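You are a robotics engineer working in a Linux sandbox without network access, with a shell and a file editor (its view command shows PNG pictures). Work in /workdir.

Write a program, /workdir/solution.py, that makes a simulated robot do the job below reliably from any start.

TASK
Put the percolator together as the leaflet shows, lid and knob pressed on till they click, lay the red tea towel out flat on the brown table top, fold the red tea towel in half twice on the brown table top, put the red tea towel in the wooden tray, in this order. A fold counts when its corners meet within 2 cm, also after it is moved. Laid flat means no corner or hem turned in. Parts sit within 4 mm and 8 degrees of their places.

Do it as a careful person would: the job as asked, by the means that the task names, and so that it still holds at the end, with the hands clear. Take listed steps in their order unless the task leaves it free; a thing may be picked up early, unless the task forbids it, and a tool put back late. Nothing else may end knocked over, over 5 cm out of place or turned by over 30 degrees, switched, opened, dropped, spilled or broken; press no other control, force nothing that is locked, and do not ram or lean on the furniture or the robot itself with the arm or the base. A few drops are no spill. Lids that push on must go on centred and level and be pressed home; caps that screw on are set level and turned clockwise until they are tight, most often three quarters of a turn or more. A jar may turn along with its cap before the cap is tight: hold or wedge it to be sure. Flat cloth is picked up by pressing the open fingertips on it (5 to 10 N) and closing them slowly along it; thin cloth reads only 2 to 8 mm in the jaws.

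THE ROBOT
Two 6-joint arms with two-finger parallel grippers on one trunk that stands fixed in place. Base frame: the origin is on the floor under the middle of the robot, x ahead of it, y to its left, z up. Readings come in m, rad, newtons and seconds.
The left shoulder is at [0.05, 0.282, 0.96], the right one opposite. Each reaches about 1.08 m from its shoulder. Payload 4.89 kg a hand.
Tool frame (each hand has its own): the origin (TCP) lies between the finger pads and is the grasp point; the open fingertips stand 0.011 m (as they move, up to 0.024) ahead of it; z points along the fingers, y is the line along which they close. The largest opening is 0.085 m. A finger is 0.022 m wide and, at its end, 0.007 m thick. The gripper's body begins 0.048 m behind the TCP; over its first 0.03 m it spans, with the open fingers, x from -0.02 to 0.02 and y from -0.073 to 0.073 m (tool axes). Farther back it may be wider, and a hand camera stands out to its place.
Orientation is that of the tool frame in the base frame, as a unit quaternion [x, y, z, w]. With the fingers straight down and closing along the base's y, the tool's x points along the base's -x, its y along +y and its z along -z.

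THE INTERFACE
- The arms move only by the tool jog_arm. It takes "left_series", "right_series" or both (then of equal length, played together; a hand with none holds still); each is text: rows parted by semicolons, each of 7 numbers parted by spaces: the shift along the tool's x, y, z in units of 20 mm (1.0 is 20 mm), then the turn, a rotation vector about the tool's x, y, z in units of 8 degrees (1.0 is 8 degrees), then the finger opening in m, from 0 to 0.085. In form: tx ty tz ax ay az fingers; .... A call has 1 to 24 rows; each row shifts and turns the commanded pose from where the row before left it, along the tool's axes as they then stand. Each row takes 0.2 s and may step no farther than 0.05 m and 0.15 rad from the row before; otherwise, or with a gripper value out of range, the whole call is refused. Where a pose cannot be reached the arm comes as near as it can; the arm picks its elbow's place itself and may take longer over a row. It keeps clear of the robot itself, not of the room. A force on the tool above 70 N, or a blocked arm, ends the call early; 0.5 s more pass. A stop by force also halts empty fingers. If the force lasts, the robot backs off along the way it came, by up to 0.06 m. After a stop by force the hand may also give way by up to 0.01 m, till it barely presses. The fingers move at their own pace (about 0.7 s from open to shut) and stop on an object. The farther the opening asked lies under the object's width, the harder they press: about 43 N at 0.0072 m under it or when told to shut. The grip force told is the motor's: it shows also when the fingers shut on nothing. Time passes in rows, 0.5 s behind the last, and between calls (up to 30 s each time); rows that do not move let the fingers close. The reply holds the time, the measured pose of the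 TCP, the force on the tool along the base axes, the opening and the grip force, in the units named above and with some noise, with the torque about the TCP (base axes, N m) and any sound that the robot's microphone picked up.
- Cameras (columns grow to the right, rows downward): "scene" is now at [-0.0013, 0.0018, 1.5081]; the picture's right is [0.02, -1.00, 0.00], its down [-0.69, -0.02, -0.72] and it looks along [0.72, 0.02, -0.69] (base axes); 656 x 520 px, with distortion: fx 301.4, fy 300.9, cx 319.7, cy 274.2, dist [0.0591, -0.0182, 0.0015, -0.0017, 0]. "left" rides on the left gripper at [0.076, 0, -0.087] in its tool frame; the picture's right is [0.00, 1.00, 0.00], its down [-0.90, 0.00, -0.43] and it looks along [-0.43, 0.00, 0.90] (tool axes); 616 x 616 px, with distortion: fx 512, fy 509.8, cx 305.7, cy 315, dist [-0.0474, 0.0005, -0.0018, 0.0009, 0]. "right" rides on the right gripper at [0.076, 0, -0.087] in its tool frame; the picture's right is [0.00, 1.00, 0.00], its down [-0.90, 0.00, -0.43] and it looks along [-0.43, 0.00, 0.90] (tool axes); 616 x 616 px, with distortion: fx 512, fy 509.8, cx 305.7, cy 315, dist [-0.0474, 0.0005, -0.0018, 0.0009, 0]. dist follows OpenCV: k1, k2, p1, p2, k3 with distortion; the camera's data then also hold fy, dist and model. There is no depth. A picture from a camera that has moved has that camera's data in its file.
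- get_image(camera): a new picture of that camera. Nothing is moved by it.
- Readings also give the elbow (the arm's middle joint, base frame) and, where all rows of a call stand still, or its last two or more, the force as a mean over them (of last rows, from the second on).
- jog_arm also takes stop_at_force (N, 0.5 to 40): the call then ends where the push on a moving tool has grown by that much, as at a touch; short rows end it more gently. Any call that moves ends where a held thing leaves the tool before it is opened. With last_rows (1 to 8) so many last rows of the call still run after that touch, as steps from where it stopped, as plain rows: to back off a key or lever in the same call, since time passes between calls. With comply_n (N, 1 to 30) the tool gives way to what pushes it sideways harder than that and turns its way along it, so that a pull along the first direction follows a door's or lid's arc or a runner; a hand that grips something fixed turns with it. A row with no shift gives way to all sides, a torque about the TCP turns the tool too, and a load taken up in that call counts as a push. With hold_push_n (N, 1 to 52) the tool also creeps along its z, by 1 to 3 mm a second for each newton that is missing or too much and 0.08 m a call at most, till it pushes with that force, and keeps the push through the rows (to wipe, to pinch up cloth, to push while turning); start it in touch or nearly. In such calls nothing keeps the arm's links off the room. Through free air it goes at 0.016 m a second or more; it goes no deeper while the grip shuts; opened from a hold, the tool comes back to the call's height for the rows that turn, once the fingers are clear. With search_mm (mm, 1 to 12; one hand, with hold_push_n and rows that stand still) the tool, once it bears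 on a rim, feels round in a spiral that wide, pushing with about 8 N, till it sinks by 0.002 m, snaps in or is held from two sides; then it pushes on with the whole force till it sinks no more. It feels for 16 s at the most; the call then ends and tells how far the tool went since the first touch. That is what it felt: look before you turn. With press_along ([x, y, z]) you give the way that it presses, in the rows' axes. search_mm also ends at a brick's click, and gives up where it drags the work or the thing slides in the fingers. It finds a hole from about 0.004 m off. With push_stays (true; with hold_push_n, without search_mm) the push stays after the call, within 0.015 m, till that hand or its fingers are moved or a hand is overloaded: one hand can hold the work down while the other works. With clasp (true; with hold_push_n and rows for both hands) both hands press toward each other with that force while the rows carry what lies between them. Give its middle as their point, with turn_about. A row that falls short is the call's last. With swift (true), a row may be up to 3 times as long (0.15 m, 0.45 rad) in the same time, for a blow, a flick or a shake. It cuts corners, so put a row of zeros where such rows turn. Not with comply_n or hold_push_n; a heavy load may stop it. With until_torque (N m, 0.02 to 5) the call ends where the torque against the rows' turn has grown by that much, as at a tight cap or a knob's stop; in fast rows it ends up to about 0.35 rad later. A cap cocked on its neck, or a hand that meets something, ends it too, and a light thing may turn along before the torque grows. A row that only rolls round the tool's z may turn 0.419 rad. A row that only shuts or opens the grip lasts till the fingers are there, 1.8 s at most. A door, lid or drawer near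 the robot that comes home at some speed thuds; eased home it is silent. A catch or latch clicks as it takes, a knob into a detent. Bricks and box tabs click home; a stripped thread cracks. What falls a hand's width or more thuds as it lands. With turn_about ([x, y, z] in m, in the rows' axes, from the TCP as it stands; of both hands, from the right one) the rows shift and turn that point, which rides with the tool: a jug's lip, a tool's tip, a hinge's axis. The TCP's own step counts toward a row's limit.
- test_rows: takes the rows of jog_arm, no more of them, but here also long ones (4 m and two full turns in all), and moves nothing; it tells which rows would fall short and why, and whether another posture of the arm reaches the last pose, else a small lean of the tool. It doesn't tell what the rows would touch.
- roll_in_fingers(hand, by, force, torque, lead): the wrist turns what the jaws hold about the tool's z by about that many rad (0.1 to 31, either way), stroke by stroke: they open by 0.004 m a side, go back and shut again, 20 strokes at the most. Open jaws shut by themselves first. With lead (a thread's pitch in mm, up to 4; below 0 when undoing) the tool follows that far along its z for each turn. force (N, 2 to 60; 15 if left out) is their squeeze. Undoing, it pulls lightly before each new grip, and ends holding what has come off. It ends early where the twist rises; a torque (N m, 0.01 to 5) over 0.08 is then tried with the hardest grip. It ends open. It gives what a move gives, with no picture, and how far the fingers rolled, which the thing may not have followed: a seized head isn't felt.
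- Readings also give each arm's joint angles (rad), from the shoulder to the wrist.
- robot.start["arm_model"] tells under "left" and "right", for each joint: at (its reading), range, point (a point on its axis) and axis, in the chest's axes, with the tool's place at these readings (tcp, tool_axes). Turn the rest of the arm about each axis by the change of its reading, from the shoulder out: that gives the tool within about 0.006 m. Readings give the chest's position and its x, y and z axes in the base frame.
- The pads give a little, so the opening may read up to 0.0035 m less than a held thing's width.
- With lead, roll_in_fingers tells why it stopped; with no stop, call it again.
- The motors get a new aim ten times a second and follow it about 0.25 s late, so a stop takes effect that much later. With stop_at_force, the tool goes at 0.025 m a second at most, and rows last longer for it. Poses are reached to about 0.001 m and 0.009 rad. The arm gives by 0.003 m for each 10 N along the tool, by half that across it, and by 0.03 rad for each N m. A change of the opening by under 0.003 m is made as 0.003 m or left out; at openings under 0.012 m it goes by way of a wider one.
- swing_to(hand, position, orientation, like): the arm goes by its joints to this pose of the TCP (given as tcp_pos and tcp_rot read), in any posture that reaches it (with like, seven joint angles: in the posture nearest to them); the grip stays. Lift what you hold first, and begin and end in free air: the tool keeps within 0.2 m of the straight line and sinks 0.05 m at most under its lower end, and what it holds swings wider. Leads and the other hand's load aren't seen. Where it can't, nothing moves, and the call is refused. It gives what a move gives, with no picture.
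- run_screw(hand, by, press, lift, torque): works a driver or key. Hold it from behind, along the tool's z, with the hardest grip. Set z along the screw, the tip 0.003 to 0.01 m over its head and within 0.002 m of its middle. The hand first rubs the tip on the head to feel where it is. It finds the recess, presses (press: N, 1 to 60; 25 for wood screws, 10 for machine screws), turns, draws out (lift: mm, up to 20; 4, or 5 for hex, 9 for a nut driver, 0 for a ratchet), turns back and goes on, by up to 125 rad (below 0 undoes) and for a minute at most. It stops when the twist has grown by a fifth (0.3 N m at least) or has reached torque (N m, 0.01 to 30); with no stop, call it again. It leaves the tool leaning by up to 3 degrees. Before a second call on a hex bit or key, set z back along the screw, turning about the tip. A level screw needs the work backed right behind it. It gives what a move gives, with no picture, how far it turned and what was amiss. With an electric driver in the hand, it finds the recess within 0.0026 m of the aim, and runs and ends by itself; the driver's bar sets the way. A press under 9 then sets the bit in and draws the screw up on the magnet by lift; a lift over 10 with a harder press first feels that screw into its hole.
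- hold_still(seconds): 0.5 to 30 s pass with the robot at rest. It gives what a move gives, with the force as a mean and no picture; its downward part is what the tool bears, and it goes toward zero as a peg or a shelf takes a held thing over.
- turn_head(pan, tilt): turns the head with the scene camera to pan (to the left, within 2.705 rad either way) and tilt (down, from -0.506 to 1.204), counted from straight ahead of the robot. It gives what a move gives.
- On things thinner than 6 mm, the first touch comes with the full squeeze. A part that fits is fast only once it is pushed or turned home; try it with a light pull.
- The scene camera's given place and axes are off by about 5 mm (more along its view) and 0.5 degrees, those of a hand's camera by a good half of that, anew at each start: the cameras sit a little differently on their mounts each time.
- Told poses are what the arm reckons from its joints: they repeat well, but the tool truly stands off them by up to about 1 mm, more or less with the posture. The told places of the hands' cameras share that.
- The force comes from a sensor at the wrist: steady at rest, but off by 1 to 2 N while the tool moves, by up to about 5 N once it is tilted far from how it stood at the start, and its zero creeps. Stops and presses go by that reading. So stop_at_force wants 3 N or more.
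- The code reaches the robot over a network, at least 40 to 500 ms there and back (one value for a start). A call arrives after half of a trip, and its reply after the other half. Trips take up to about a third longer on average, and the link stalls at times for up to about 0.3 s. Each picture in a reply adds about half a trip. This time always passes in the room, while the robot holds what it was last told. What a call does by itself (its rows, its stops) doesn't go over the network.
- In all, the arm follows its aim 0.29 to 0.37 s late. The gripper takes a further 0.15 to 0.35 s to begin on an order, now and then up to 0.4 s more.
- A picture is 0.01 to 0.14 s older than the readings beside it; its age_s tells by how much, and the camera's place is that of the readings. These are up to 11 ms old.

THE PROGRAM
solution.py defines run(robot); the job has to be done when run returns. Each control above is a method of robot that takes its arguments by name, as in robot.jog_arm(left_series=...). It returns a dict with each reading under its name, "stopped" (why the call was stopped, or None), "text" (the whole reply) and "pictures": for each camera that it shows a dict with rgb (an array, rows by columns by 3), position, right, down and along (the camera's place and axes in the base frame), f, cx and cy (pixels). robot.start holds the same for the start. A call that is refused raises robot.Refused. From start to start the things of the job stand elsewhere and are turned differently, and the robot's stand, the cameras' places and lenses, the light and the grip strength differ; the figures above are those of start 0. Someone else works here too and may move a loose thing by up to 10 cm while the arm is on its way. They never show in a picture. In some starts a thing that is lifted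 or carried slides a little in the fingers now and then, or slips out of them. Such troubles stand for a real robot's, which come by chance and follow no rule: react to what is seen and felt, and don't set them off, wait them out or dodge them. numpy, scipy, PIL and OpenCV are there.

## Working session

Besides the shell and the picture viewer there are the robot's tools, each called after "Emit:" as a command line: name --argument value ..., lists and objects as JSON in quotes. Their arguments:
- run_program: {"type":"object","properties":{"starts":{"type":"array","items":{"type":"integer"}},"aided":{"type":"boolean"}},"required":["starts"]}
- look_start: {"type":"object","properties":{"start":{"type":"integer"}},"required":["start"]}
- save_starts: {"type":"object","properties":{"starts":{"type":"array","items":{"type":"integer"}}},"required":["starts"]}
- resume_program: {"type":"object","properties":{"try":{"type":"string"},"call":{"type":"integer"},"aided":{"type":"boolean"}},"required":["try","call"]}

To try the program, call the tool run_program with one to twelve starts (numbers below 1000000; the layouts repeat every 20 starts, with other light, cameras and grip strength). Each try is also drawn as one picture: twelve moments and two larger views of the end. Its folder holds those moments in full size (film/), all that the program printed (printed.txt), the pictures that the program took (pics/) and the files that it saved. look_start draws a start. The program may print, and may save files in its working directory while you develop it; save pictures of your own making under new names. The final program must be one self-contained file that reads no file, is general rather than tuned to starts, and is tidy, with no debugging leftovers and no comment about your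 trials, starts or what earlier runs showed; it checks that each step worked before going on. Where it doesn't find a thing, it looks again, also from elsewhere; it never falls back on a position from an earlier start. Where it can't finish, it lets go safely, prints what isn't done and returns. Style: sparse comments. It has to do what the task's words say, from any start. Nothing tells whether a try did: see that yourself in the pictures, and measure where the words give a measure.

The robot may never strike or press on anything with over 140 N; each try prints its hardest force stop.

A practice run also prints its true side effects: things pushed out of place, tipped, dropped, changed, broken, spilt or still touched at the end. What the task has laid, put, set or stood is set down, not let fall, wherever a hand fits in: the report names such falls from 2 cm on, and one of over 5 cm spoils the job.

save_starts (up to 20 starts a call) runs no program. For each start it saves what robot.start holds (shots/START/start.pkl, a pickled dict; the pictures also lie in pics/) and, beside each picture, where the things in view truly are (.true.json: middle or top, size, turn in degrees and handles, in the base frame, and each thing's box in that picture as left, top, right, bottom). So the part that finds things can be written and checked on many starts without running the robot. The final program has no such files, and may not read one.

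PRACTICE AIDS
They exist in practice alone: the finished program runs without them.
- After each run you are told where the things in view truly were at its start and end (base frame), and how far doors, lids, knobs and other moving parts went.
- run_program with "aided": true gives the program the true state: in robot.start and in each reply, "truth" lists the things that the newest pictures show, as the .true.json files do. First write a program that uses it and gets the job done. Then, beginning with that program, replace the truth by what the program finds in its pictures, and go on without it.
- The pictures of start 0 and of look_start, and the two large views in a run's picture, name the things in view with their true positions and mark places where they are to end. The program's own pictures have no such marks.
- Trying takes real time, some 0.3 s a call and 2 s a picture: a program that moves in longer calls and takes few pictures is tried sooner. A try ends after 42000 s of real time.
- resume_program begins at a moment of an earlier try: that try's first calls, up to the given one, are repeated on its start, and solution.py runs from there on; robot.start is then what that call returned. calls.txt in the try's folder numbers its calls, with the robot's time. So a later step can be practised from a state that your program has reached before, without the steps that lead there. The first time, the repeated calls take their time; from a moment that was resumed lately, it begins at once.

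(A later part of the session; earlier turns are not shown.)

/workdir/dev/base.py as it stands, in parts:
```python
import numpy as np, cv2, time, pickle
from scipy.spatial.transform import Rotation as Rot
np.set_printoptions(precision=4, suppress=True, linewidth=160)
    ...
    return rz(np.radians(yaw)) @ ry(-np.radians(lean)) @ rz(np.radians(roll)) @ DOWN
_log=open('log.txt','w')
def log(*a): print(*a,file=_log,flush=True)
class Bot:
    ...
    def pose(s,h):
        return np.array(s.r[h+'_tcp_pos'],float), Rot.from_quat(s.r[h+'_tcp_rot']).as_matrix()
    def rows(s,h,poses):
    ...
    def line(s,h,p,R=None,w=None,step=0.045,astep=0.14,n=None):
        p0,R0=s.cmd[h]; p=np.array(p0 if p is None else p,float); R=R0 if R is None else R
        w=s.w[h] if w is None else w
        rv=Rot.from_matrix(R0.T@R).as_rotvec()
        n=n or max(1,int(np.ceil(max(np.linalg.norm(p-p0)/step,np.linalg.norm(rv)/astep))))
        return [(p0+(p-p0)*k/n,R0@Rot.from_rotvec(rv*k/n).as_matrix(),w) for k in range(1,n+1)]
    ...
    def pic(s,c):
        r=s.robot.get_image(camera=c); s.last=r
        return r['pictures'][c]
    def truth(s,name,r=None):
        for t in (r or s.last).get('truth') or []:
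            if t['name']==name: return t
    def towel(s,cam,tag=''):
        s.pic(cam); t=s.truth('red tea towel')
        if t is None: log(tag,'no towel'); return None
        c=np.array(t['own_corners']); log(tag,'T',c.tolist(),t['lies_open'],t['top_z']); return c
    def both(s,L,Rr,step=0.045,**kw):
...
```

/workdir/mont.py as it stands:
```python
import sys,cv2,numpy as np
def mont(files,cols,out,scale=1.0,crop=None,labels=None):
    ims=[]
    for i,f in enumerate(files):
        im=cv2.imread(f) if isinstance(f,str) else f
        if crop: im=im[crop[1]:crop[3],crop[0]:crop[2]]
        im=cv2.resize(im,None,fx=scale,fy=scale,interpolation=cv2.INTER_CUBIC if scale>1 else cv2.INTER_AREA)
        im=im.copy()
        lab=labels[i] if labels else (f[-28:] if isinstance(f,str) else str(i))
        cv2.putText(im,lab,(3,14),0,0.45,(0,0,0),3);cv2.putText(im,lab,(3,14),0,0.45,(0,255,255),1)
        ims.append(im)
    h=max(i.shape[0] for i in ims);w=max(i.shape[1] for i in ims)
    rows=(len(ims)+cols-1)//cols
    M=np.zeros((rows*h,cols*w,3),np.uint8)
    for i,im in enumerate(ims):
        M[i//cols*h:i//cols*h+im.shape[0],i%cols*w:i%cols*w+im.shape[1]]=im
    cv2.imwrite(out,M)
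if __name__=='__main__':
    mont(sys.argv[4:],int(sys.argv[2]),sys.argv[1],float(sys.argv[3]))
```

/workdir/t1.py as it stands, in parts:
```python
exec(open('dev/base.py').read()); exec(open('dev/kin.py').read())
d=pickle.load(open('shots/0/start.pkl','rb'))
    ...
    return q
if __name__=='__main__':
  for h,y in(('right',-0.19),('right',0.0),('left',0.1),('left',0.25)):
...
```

View /workdir/v/a.png

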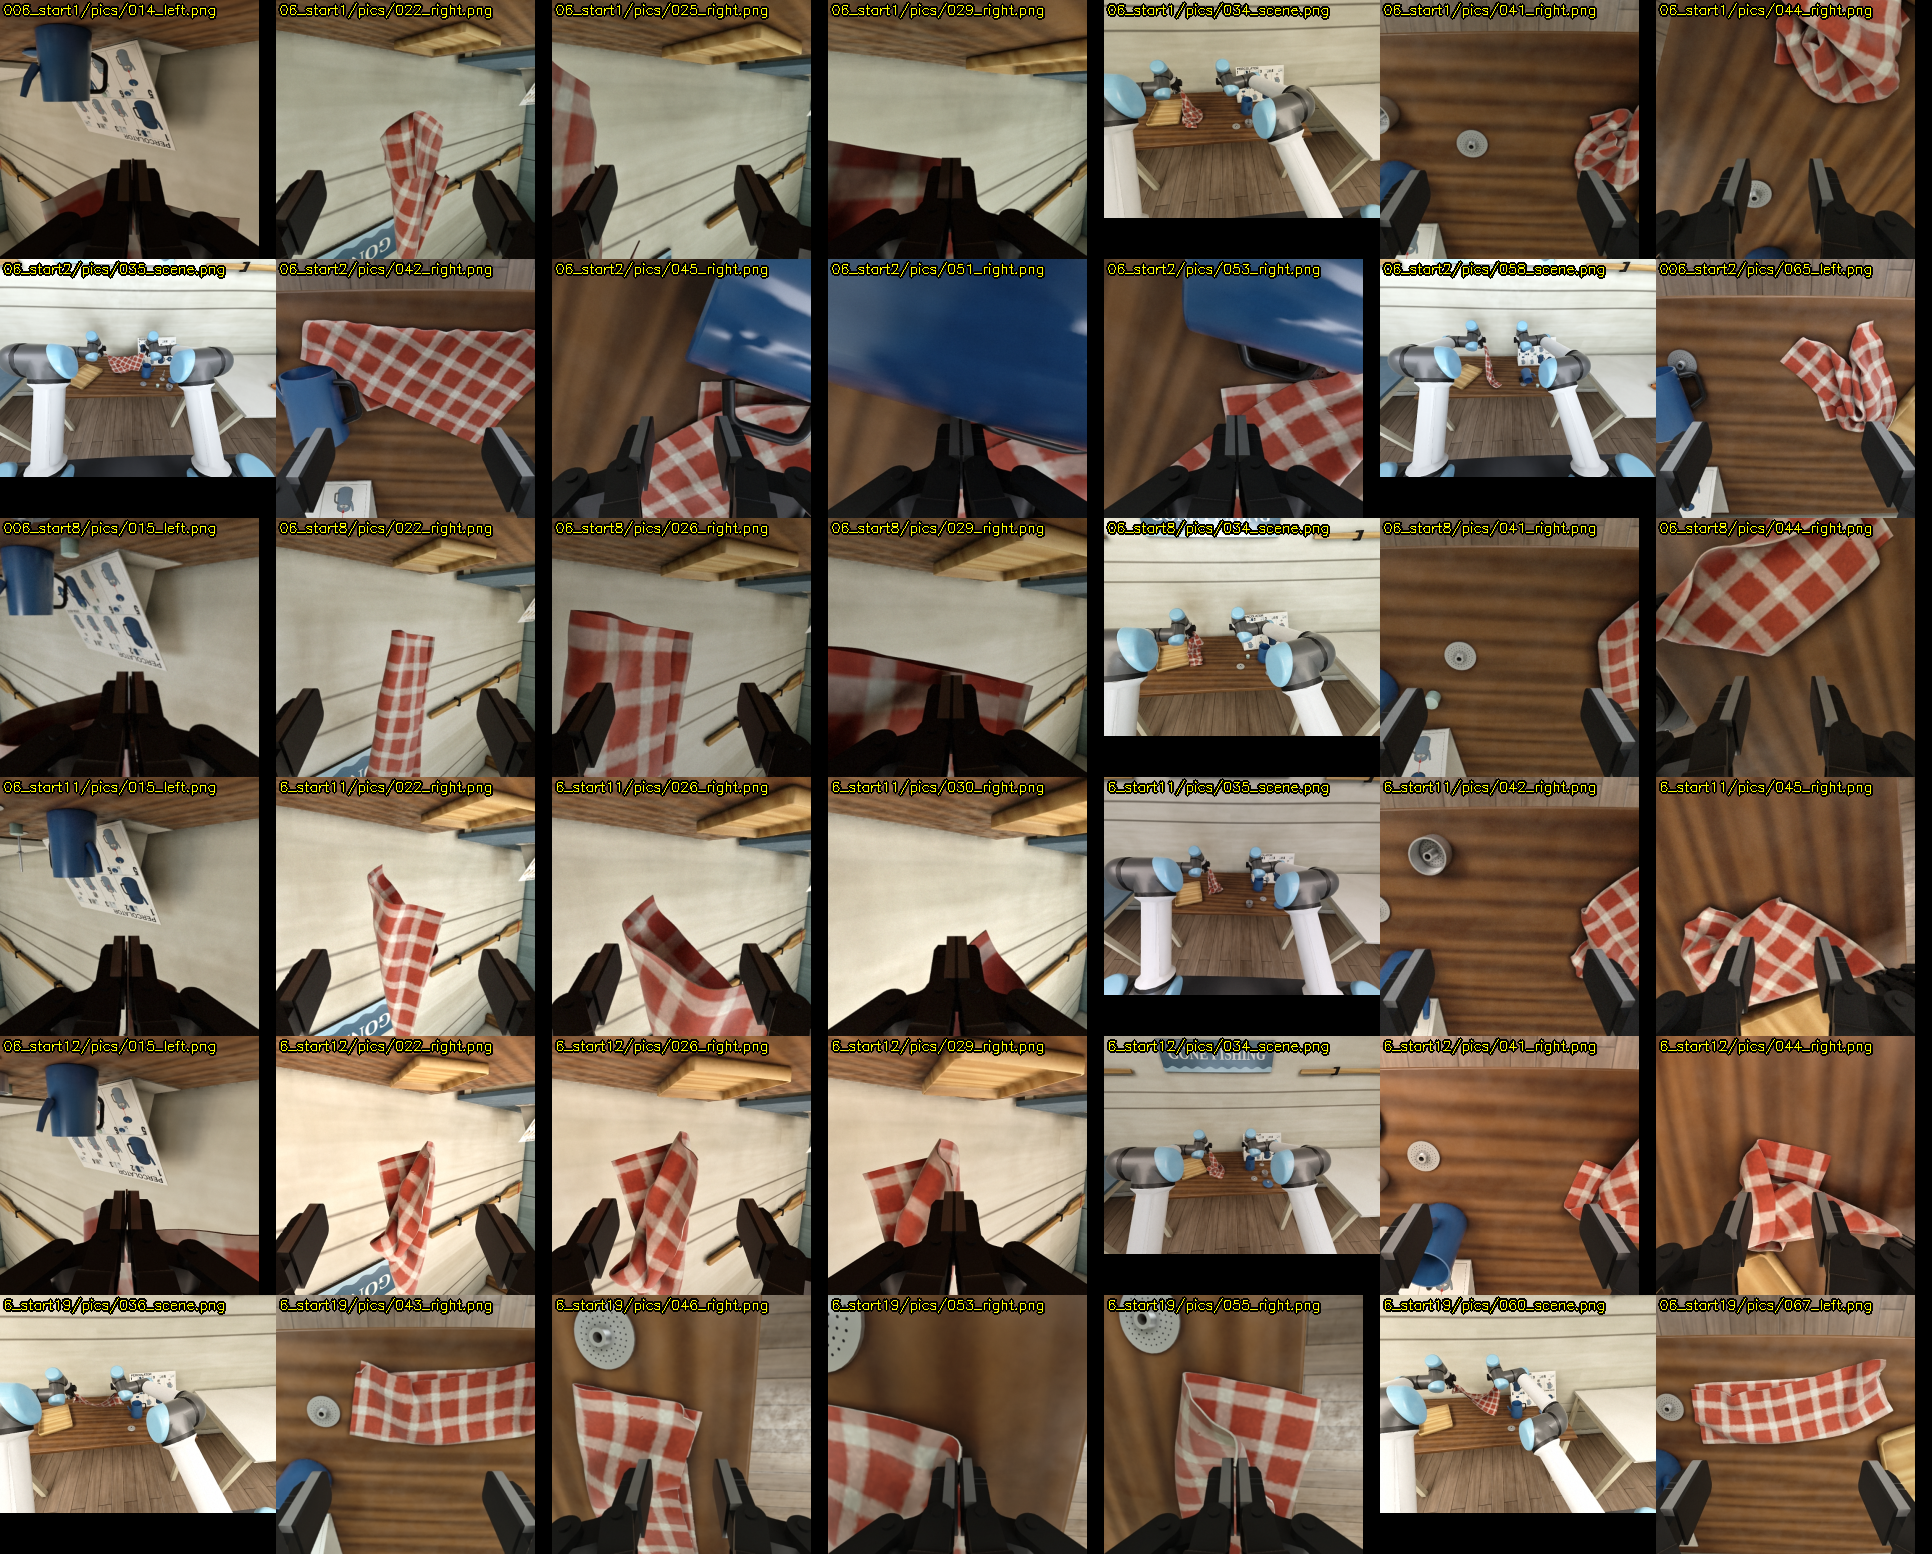

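```bash
cd /workdir
cat > vis.py <<'E'
import numpy as np,cv2,json
def load(f):
    d=json.load(open(f[:-4]+'.json')); p={k:(np.array(v) if isinstance(v,list) else v) for k,v in d.items()}
    p['rgb']=cv2.imread(f)[:,:,::-1].copy(); return p
E
python3 - <<'E'
import numpy as np,cv2,glob
from mont import mont
fs=['runs/002_start0/pics/003_left.png','runs/006_start19/pics/067_left.png','runs/006_start2/pics/042_right.png','runs/006_start2/pics/065_left.png','runs/006_start11/pics/045_right.png','runs/004_start9/pics/014_left.png','shots/6/pics/000_left.png','shots/13/pics/000_left.png']
ims=[];b_=[]
for f in fs:
    im=cv2.imread(f); x=np.log(cv2.GaussianBlur(im.astype(np.float32),(0,0),1)+4)
    b=x[...,1]-x[...,0]; a=x[...,2]-x[...,1]
    ims.append(im); b_.append(cv2.applyColorMap(np.clip(b*280+30,0,255).astype(np.uint8),cv2.COLORMAP_JET))
mont(ims[:4]+b_[:4]+ims[4:]+b_[4:],4,'v/a.png',0.6)
E
```

```text
(no output)
```

View /workdir/v/a.png

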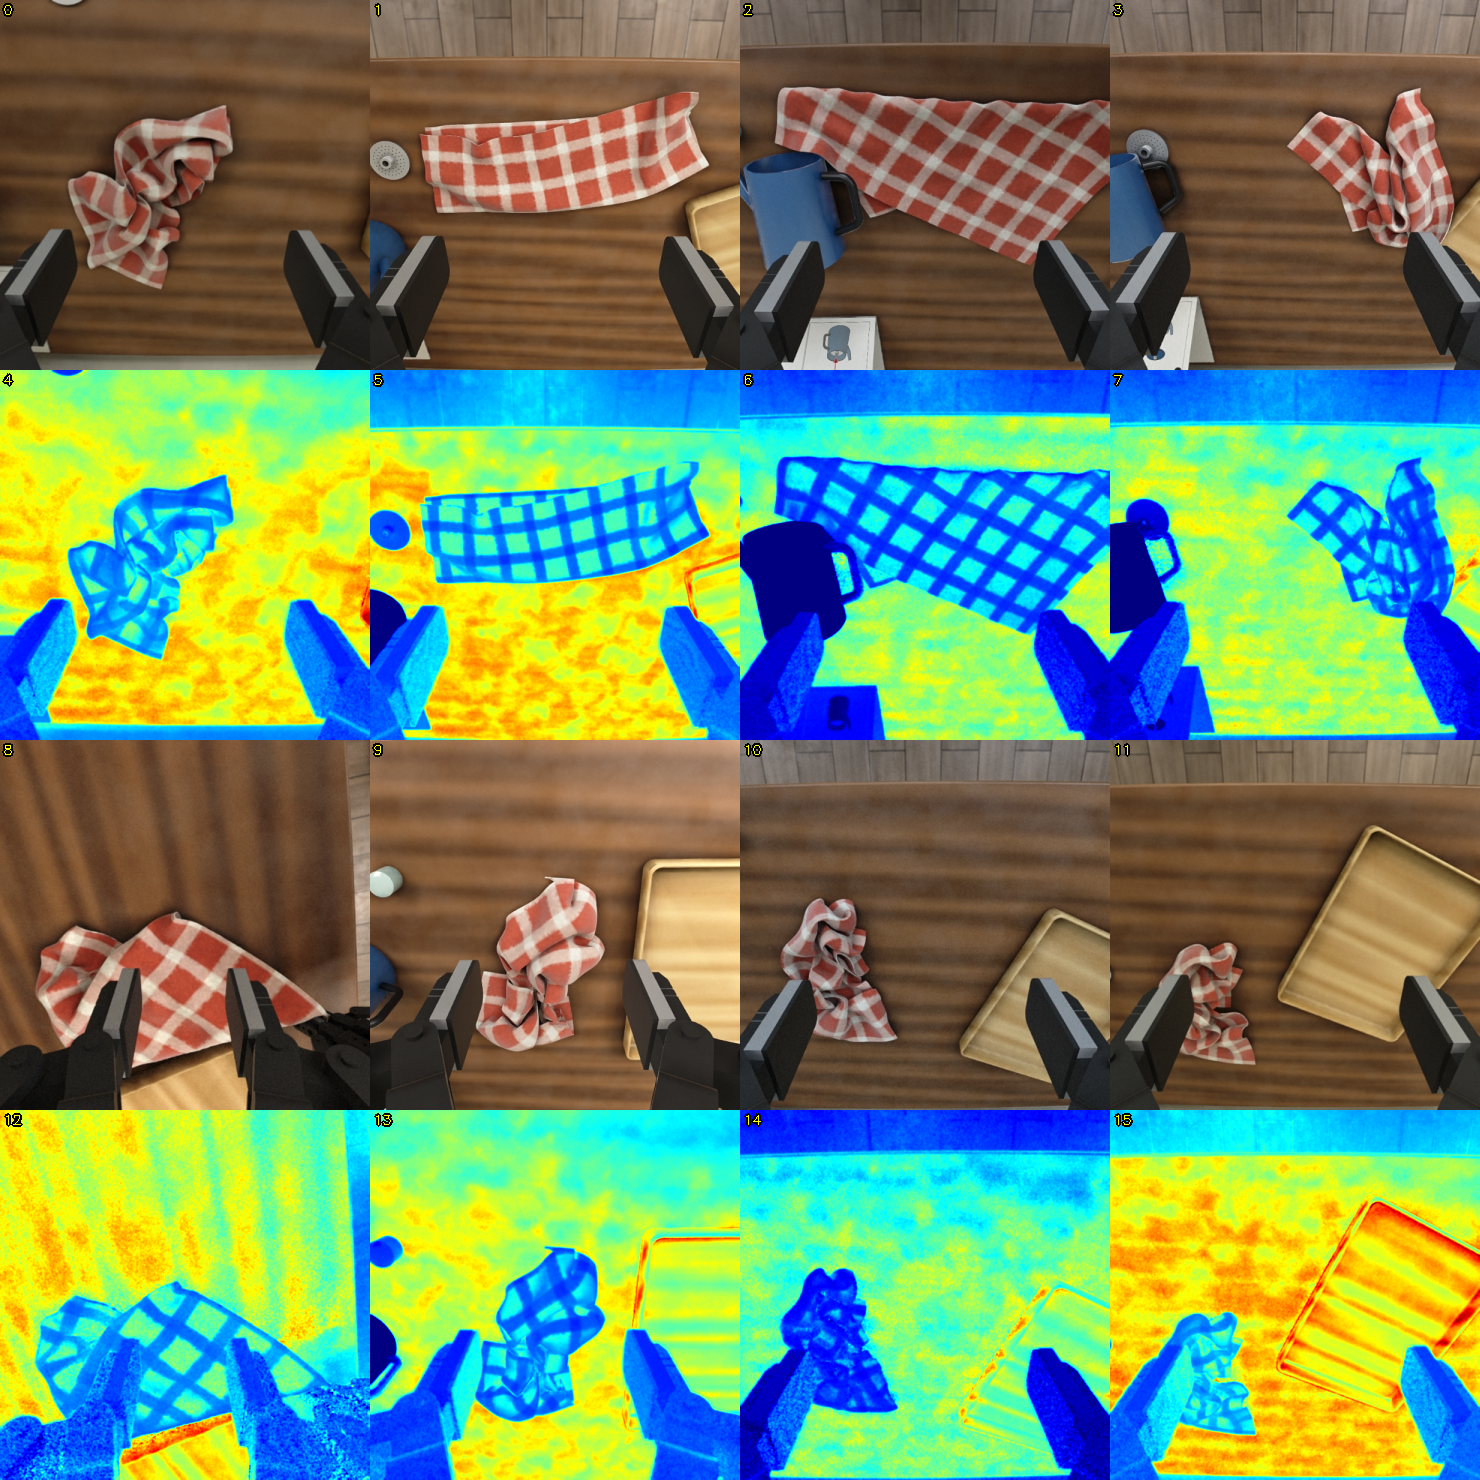

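```bash
cd /workdir; cat > dev/cv.py <<'E'
TABLE=0.74
class View:
    def __init__(s,pic):
        s.rgb=np.asarray(pic['rgb']); s.pos=np.array(pic['position'],float)
        s.R=Rot.from_matrix(np.array([pic['right'],pic['down'],pic['along']],float).T).as_matrix()
        s.K=np.array([[pic['f'],0,pic['cx']],[0,pic.get('fy',pic['f']),pic['cy']],[0,0,1.]])
        s.dist=np.array(pic.get('dist',np.zeros(5)),float)
    def project(s,P):
        c=(np.asarray(P,float)-s.pos)@s.R
        z=np.maximum(c[...,2],1e-3); x=np.clip(c[...,0]/z,-1.7,1.7); y=np.clip(c[...,1]/z,-1.7,1.7)
        k1,k2,p1,p2,k3=s.dist; r=x*x+y*y; rr=np.minimum(r,2.5); g=1+rr*(k1+rr*(k2+rr*k3))
        u=x*g+2*p1*x*y+p2*(r+2*x*x); v=y*g+p1*(r+2*y*y)+2*p2*x*y
        return np.stack([s.K[0,0]*u+s.K[0,2],s.K[1,1]*v+s.K[1,2]],-1)
    def rays(s,uv):
        n=cv2.undistortPoints(np.asarray(uv,float).reshape(-1,1,2),s.K,s.dist).reshape(-1,2)
        return np.c_[n,np.ones(len(n))]@s.R.T
    def onto(s,uv,z):
        d=s.rays(uv); return s.pos+d*((z-s.pos[2])/d[:,2])[:,None]
def finger_mask(width=0.085):
    m=np.full((616,616),255,np.uint8); s=(0.085-width)*2050
    for side in(-1,1):
        pts=np.array([[305,470],[240-s,372],[175-s,372],[160-s,440],[185-s*1.1,616],[330,616]],float)
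        pts[:,0]=306+side*pts[:,0]; cv2.fillPoly(m,[pts.astype(np.int32)],0)
    return m
def chroma(rgb,sigma=1.0):
    x=np.log(cv2.GaussianBlur(rgb.astype(np.float32),(0,0),sigma)+4)
    return x[...,0]-x[...,1],x[...,1]-x[...,2],x.mean(2)
class Plan:
    """A picture redrawn as seen from straight above, a pixel to the millimetre: rows run along x, columns along y."""
    def __init__(s,view,box,z=TABLE,mask=None):
        s.x0,s.y0=box[0],box[2]; s.view=view
        X,Y=np.meshgrid(np.arange(box[0],box[1],0.001),np.arange(box[2],box[3],0.001),indexing='ij')
        uv=view.project(np.stack([X,Y,np.full_like(X,z)],-1)).astype(np.float32)
        s.rgb=cv2.remap(view.rgb,uv,None,cv2.INTER_LINEAR,borderMode=cv2.BORDER_REPLICATE)
        s.seen=cv2.remap(np.full(view.rgb.shape[:2],255,np.uint8) if mask is None else mask,uv,None,cv2.INTER_NEAREST)>0
    def world(s,px): return np.asarray(px,float)[...,::-1]*0.001+[s.x0,s.y0]
    def pixel(s,xy): return ((np.asarray(xy,float)[...,:2]-[s.x0,s.y0])*1000)[...,::-1]
def disk(r): return cv2.getStructuringElement(cv2.MORPH_ELLIPSE,(2*r+1,2*r+1))
def cloth_mask(rgb,seen):
    a,b,l=chroma(rgb)
    aw,bw,lw=(np.median(c[seen]) for c in(a,b,l))
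    for _ in range(2):
        f=(b-bw)-0.3*(a-aw)
        wood=seen&(np.abs(f)<0.12)&(np.abs(a-aw)<0.17)
        aw,bw,lw=(np.median(c[wood]) for c in(a,b,l))
    f=(b-bw)-0.3*(a-aw)
    red=seen&(a-aw>0.2)&(f<-0.15)&(l>lw-0.6)
    red=cv2.morphologyEx(red.astype(np.uint8),cv2.MORPH_OPEN,disk(2))
    if red.sum()<100: return None,a
    near=cv2.dilate(red,disk(28))>0
    w=(wood&~near).astype(np.float32)+1e-6*wood
    w=np.maximum(w,0.05*wood)
    small=lambda m: cv2.resize(cv2.GaussianBlur(cv2.resize(m,None,fx=0.125,fy=0.125,interpolation=cv2.INTER_AREA),(0,0),4),m.shape[::-1])
    level=small(f*w)/(small(w.astype(np.float32))+1e-6)
    cut=0.55*np.median(f[red>0])+0.45*level
    m=(seen&near&(f<cut)&(a-aw>-0.62)&((l>lw-0.25)|(a-aw>-0.1))).astype(np.uint8)
    m=cv2.morphologyEx(m,cv2.MORPH_OPEN,disk(1))
    m=cv2.morphologyEx(m,cv2.MORPH_CLOSE,disk(2))
    n,lab=cv2.connectedComponents(m)
    k=np.bincount(lab[red>0],minlength=n); k[0]=0
    c=max(cv2.findContours((lab==k.argmax()).astype(np.uint8),cv2.RETR_EXTERNAL,cv2.CHAIN_APPROX_NONE)[0],key=cv2.contourArea)
    return cv2.drawContours(np.zeros_like(m),[c],0,1,-1),a
def outline(mask):
    c=max(cv2.findContours(mask,cv2.RETR_EXTERNAL,cv2.CHAIN_APPROX_NONE)[0],key=cv2.contourArea)[:,0].astype(float)
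    c=ndi.gaussian_filter1d(c,1.2,axis=0,mode='wrap'); c=np.vstack([c,c[:1]])
    t=np.r_[0,np.cumsum(np.linalg.norm(np.diff(c,axis=0),axis=1))]; u=np.arange(0,t[-1],1.0)
    return np.c_[np.interp(u,t,c[:,0]),np.interp(u,t,c[:,1])]
def cross(a,b): return a[...,0]*b[...,1]-a[...,1]*b[...,0]
def unit(v): return v/np.linalg.norm(v,axis=-1,keepdims=True)
def find_tips(plan,mask,redness):
    c=outline(mask); n=len(c)
    sign=np.sign(cross(c,np.roll(c,-1,0)).sum())
    u,v=unit(c-np.roll(c,12,0)),unit(np.roll(c,-12,0)-c)
    turn=np.degrees(np.arctan2(sign*cross(u,v),(u*v).sum(1)))
    gx,gy=cv2.Sobel(redness,cv2.CV_32F,1,0,ksize=5),cv2.Sobel(redness,cv2.CV_32F,0,1,ksize=5)
    g=gx+1j*gy; inner=cv2.erode(mask,disk(4))>0; rim=cv2.distanceTransform(plan.seen.astype(np.uint8),cv2.DIST_L2,3,) 
    tips=[]
    for i in np.flatnonzero((turn>40)&(turn==ndi.maximum_filter1d(turn,21,mode='wrap'))):
        dirs=[];mids=[];bend=0
        for sgn in(1,-1):
            q=c[(i+sgn*np.arange(5,30))%n]; m=q.mean(0); _,sv,vt=np.linalg.svd(q-m)
            d=vt[0]*np.sign(vt[0]@(m-c[i])); dirs.append(d); mids.append(m); bend=max(bend,sv[1]/5)
        angle=np.degrees(np.arccos(np.clip(dirs[0]@dirs[1],-1,1)))
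        if not 25<angle<150: continue
        at=mids[0]+dirs[0]*cross(mids[1]-mids[0],dirs[1])/cross(dirs[0],dirs[1])
        blunt=np.linalg.norm(at-c[i])
        if blunt>6: at=c[i]
        x,y=np.round(c[i]).astype(int)
        if rim[y,x]<8 or min(x,y,mask.shape[1]-x,mask.shape[0]-y)<8: continue
        zone=np.zeros_like(mask); cv2.circle(zone,(int(x),int(y)),48,1,-1)
        h=g[(zone>0)&inner]; e=np.abs(h)**2
        weave=(e*np.exp(4j*np.angle(h))).sum()/(e.sum()+1e-9)
        along=min((weave*np.exp(-4j*np.arctan2(d[1],d[0]))).real for d in dirs)
        tips.append(dict(at=plan.world(at),edges=[d[::-1] for d in dirs],angle=angle,bend=bend,blunt=blunt,along=along))
    for t in tips:
        t['score']=t['along']-abs(t['angle']-90)/40-max(0,t['bend']-0.3)/2-max(0,t['blunt']-2.5)/8
    return sorted(tips,key=lambda t:-t['score'])
E
sed -i 's/^from scipy.spatial.transform import Rotation as Rot/from scipy.spatial.transform import Rotation as Rot\nfrom scipy import ndimage as ndi/' dev/base.py
cat > t3.py <<'E'
import os
exec(open('dev/base.py').read().replace("open('log.txt','w')","None")); exec(open('dev/cv.py').read())
from vis import load; from mont import mont; from truthlib import truth
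def draw(f,k=None,box=(0.615,1.17,-0.25,0.4)):
    v=View(load(f)); pl=Plan(v,box,0.741,finger_mask()); t0=time.time()
    m,a=cloth_mask(pl.rgb,pl.seen); im=pl.rgb[:,:,::-1].copy(); im[~pl.seen]//=3
    if m is None: return im
    tips=find_tips(pl,m,a)
    cv2.drawContours(im,cv2.findContours(m,0,1)[0],-1,(0,255,0),1)
    for t in tips:
        p=pl.pixel(t['at']).astype(int); cv2.putText(im,'%.1f'%t['score'],tuple(p),0,0.45,(0,255,255) if t['score']>0.2 else (255,200,200),1)
    if k is not None:
        for c in k: cv2.circle(im,tuple(pl.pixel(c).astype(int)),3,(255,0,0),1)
    ys,xs=np.nonzero(m); cy,cx=int(ys.mean()),int(xs.mean())
    im=np.pad(im,((200,200),(200,200),(0,0)))
    return im[cy+200-180:cy+200+200,cx+200-150:cx+200+150]
if __name__=='__main__':
    ims=[draw(f'shots/{i}/pics/000_left.png',truth(i)['red tea towel']['own_corners']) for i in range(0,20,2)]
    ims+=[draw(f) for f in ['runs/002_start0/pics/003_left.png','runs/006_start19/pics/067_left.png','runs/006_start2/pics/042_right.png','runs/006_start2/pics/065_left.png','runs/004_start9/pics/014_left.png','runs/004_start1/pics/013_left.png','runs/004_start12/pics/013_left.png','runs/004_start5/pics/013_left.png']]
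    mont(ims,6,'v/a.png',1.0)
E
python3 t3.py
```

```text
(no output)
```

View /workdir/v/a.png

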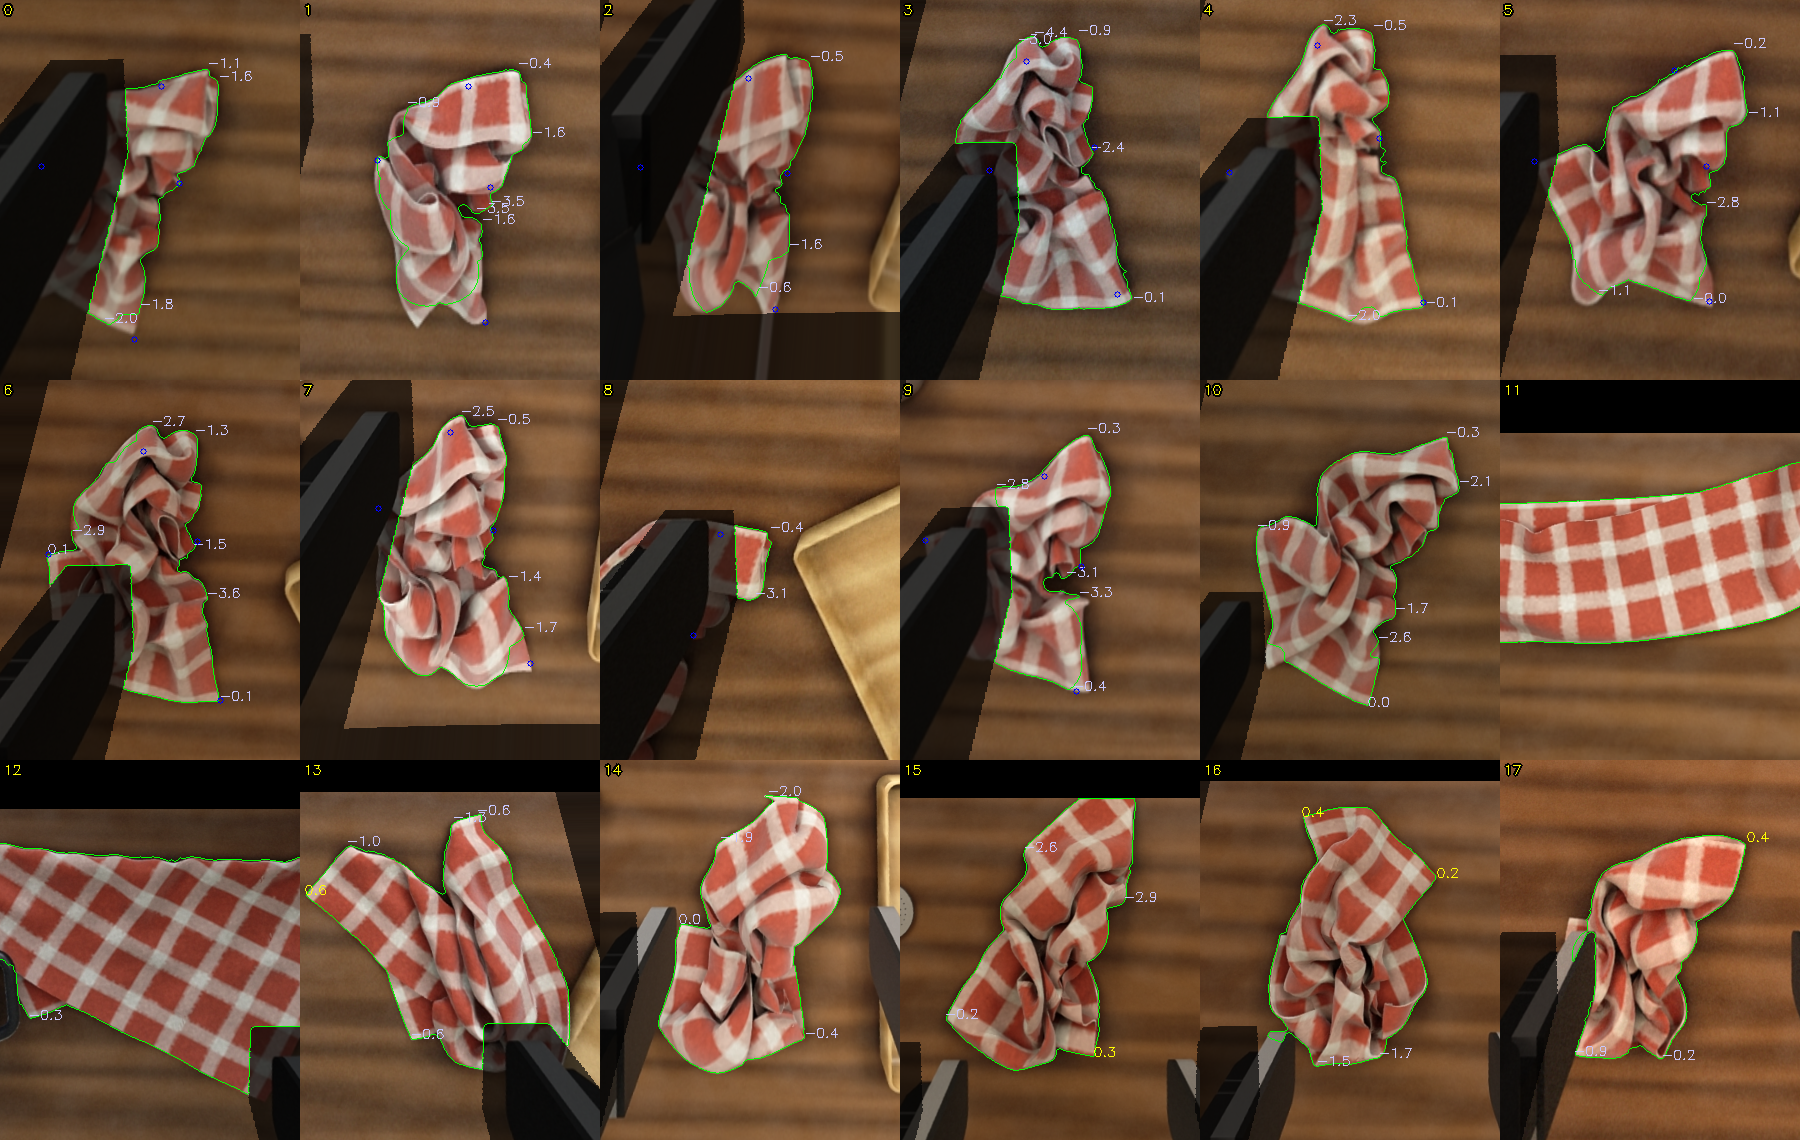

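```bash
cd /workdir; python3 - <<'E'
import numpy as np,cv2
from mont import mont
ims=[]
for i,h in[(0,'left'),(3,'right'),(6,'left'),(9,'right')]:
    im=cv2.imread(f'shots/{i}/pics/000_{h}.png'); im=(255*(im/255.)**0.6).astype(np.uint8)
    ims.append(np.hstack([im[360:616,0:160],im[360:616,456:616]]))
mont(ims,2,'v/a.png',2.5)
E
```

```text
(no output)
```

View /workdir/v/a.png

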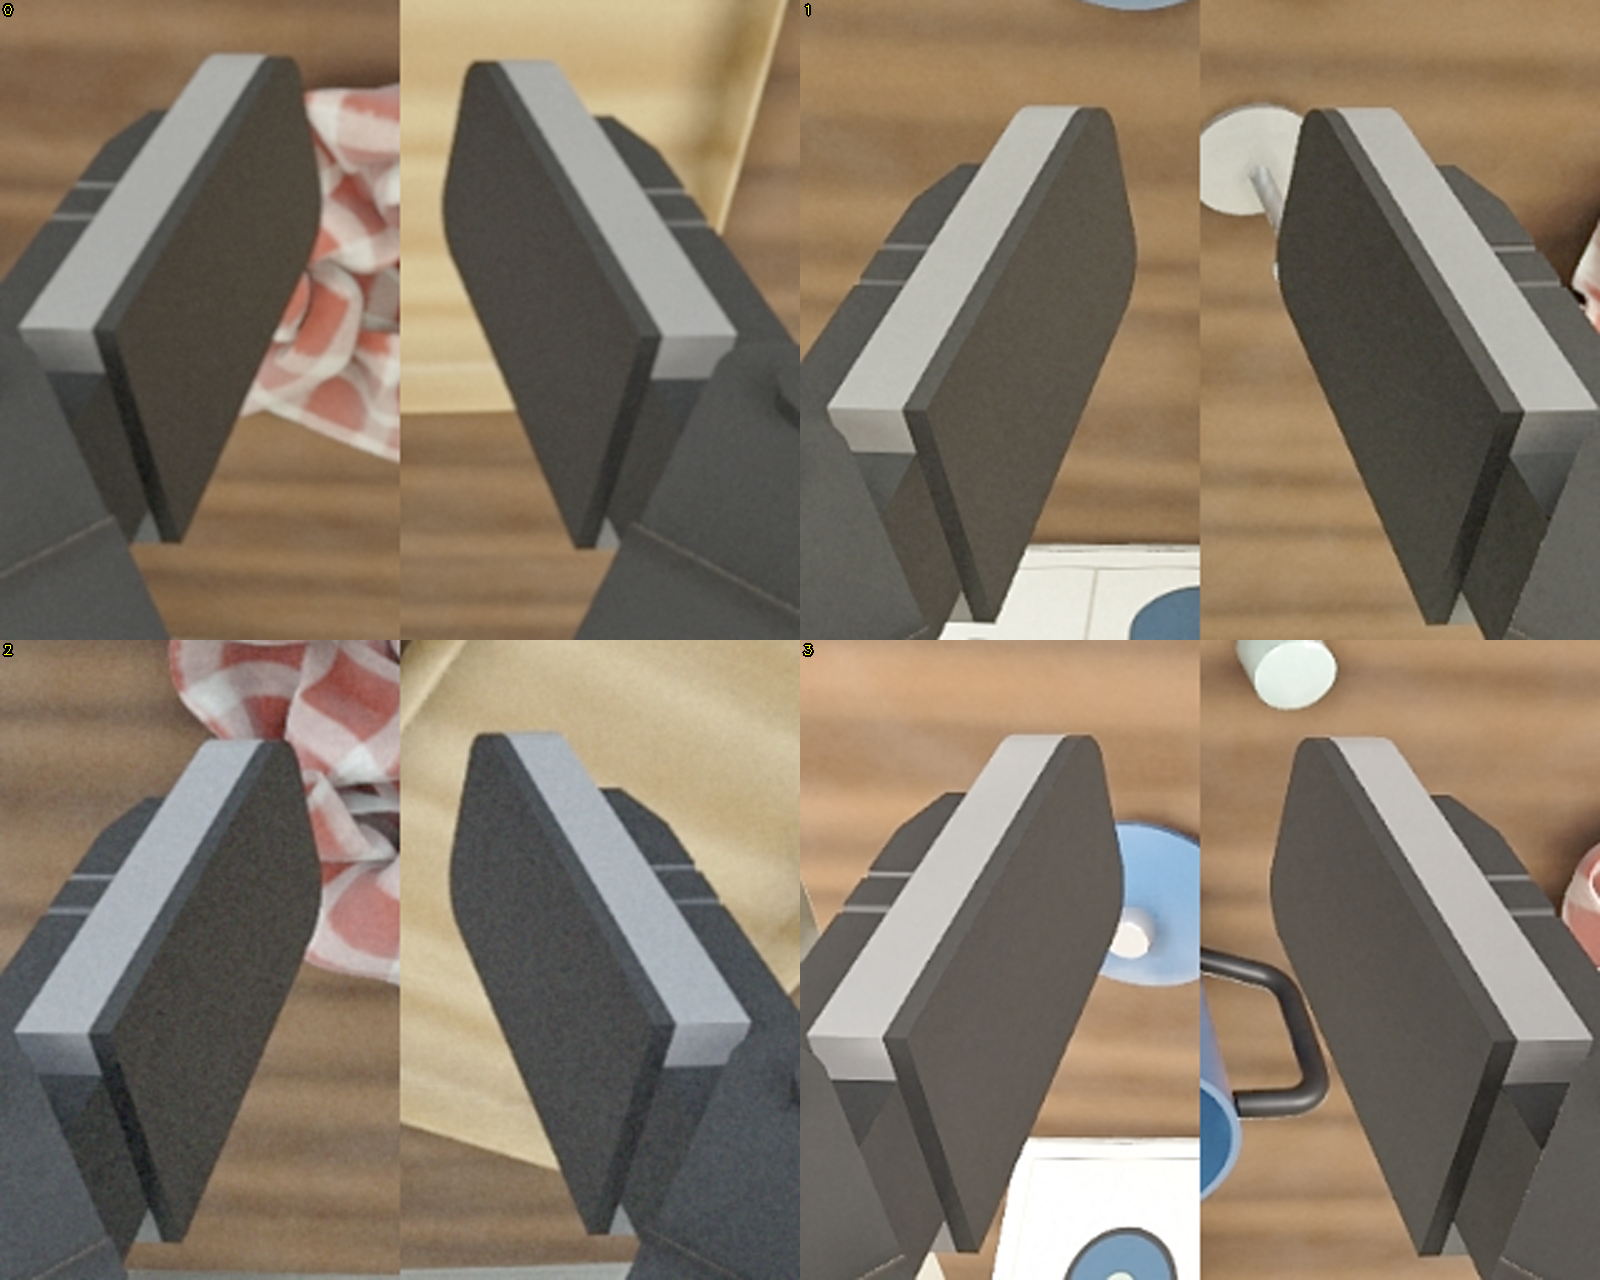

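```bash
cd /workdir; cat > dev/fit.py <<'E'
MOUNT_AT=np.array([0.0764,0.0,-0.0868])
_s,_c=np.sin(np.radians(25.48)),np.cos(np.radians(25.48))
MOUNT=np.array([[0,1,0],[-_c,0,-_s],[-_s,0,_c]]).T
def sample(img,uv):
    shape=uv.shape[:-1]; flat=uv.reshape(-1,2).astype(np.float32); n=len(flat)
    flat=np.pad(flat,((0,-n%1024),(0,0))).reshape(-1,1024,2)
    out=cv2.remap(img,flat,None,cv2.INTER_LINEAR,borderMode=cv2.BORDER_REPLICATE)
    return out.reshape(-1,*img.shape[2:])[:n].reshape(*shape,*img.shape[2:])
def tone(view):
    if not hasattr(view,'tone'):
        view.tone=cv2.GaussianBlur(np.sqrt(view.rgb.astype(np.float32)+4),(0,0),0.8)
    return view.tone
def normals(view,P,T):
    uv=view.project(P); t=unit(view.project(P+1e-4*T)-uv+1e-12)
    return uv,np.stack([t[...,1],-t[...,0]],-1)
def steps(view,uv,n,sign):
    d=sample(tone(view),uv+n*0.7)-sample(tone(view),uv-n*0.7)
    return np.where(sign==0,np.sqrt((d*d).mean(-1)),np.maximum(0,sign*d.mean(-1)))
def in_sight(view,uv):
    m=getattr(view,'mask',None)
    h,w=view.rgb.shape[:2]
    ok=(uv[...,0]>2)&(uv[...,1]>2)&(uv[...,0]<w-3)&(uv[...,1]<h-3)
    return ok if m is None else ok&(sample(m,uv)>200)
def fit_edges(view,model,x,prior,reaches=(6,3,1.5)):
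    """Moves a model's edges (points, tangents, polarities) onto the picture's; gives the parameters and the share of edge found."""
    x=np.array(x,float); x0=x.copy(); prior=np.array(prior,float); share=0.0
    for reach in reaches:
        P,T,sign=model(x); uv,n=normals(view,P,T)
        off=np.arange(-reach-0.5,reach+0.51,0.5)
        s=steps(view,uv[:,None]+off[:,None]*n[:,None],n[:,None],sign[:,None])
        peak=(s[:,1:-1]>=s[:,:-2])&(s[:,1:-1]>s[:,2:])
        k=(peak*s[:,1:-1]*np.exp(-0.5*(off[1:-1]/reach)**2)).argmax(1)+1; i=np.arange(len(k))
        a,b,c=s[i,k-1],s[i,k],s[i,k+1]
        seen=in_sight(view,uv); good=seen&peak[i,k-1]&(b>0.22)
        if good.sum()<8: return x,0.0
        aim=uv+(off[k]+0.25*(a-c)/np.minimum(a-2*b+c,-1e-6)*good)[:,None]*n
        miss=lambda y:((view.project(model(y)[0])-aim)*n).sum(1)
        for _ in range(5):
            r=miss(x); J=np.stack([(miss(x+e*1e-3)-r)*1e3 for e in np.diag(prior)],1)
            w=good*np.minimum(b,0.8)/(1+(r/(0.35*reach))**2)**2
            x=x-prior*np.linalg.solve(J.T@(J*w[:,None])+np.eye(len(x)),J.T@(w*r)+(x-x0)/prior)
        share=(good&(np.abs(miss(x))<0.9)).sum()/max(seen.sum(),0.5*len(seen))
    return x,share
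PAD=[0.0425,0.0438,0.0501,0.011,-0.011,0.011,-0.0265,0.0105]
def pad_edges(side,pad=None):
    face,joint,back,near,far,tip,heel,nose=PAD if pad is None else pad
    lines=[((near,joint,heel+0.002),(near,joint,tip-0.006),-1,16),((near,back,tip-0.006),(near,back,heel+0.002),-1,16),
           ((far,face,heel+0.002),(far,face,tip-0.007),-1,16),((far+0.006,face,tip),(near-0.006,face,tip),-1,8),
           ((near,back-0.001,heel),(near,joint+0.001,heel),-1,6),((near,joint,nose),(near,back-0.001,nose),0,6)]
    P=np.vstack([np.linspace(a,b,n) for a,b,_,n in lines]); T=np.vstack([[np.subtract(b,a)]*n for a,b,_,n in lines])
    sign=np.concatenate([[s]*n for _,_,s,n in lines])
    return P*[1,side,1],unit(T)*[1,side,1],sign*side
def calibrate(pic,pad=None):
    """The hand camera's true seat on the tool, from where it sees the open finger pads."""
    view=View(pic); view.pos,view.R=MOUNT_AT,MOUNT
    P,T,sign=(np.concatenate(v) for v in zip(pad_edges(1,pad),pad_edges(-1,pad)))
    g=np.arange(-0.009,0.0091,0.0006); shifts=np.stack(np.meshgrid(g,g,g),-1).reshape(-1,3)
    uv,n=normals(view,P,T); coarse=View(pic); coarse.tone=cv2.GaussianBlur(tone(view),(0,0),1.2)
    score=np.minimum(steps(coarse,view.project(P[::2]+shifts[:,None]),n[::2],sign[::2]),0.6).mean(1)
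    model=lambda x:(Rot.from_rotvec(x[3:]).apply(P)+x[:3],T,sign)
    x,share=fit_edges(view,model,np.r_[shifts[score.argmax()],0,0,0],[0.01]*3+[0.01]*3,(4,2.5,1.5,1.5))
    back=Rot.from_rotvec(-x[3:]).as_matrix()
    return back@(MOUNT_AT-x[:3]),back@MOUNT,share,x
E
cat > t4.py <<'E'
exec(open('dev/base.py').read().replace("open('log.txt','w')","None")); exec(open('dev/cv.py').read()); exec(open('dev/fit.py').read())
from vis import load; from mont import mont; from truthlib import truth
if __name__=='__main__':
  ms=[];rs=[]
  for i in range(20):
    d=pickle.load(open(f'shots/{i}/start.pkl','rb'))
    for h in('left','right'):
        R=Rot.from_quat(d[h+'_tcp_rot']).as_matrix(); v=View(d['pictures'][h]); ms.append(R.T@(v.pos-d[h+'_tcp_pos'])); rs.append(Rot.from_matrix(MOUNT.T@R.T@v.R).as_rotvec())
  print(np.mean(ms,0)*1000,np.degrees(np.mean(rs,0)))
  ims=[]
  for i,h in[(0,'left'),(3,'right'),(6,'left'),(9,'right')]:
    pic=load(f'shots/{i}/pics/000_{h}.png'); t0=time.time(); at,R,sh,x=calibrate(pic); print(x,sh,time.time()-t0)
    v=View(pic); v.pos,v.R=at,R; im=cv2.resize(pic['rgb'][:,:,::-1],None,fx=2,fy=2)
    for s in(1,-1):
        P,T,sg=pad_edges(s); uv,n=normals(v,P,T)
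        for p,q,g in zip(uv,n,sg):
            cv2.circle(im,tuple((p*2+0.5).round().astype(int)),1,(0,0,255),-1)
            if g: cv2.line(im,tuple((p*2+0.5).round().astype(int)),tuple((p*2+0.5+q*g*8).round().astype(int)),(0,255,0))
    ims.append(np.hstack([im[720:,:320],im[720:,912:]]))
  mont(ims,2,'v/a.png',1)
E
python3 t4.py
```

```text
[ 76.442    0.0217 -86.7513] [-0.0118  0.0279 -0.0244]
[ 0.001  -0.0013  0.0015 -0.0014  0.0031  0.005 ] 0.3014705882352941 0.7624123096466064
[-0.0009  0.0003 -0.0038  0.0005 -0.0014  0.0022] 0.30303030303030304 0.4289093017578125
[-0.0016 -0.0008 -0.0017  0.0027  0.001   0.0023] 0.2867647058823529 0.4300229549407959
[ 0.0008 -0.0004 -0.0051 -0.0002  0.0005  0.001 ] 0.296875 0.41545534133911133
```

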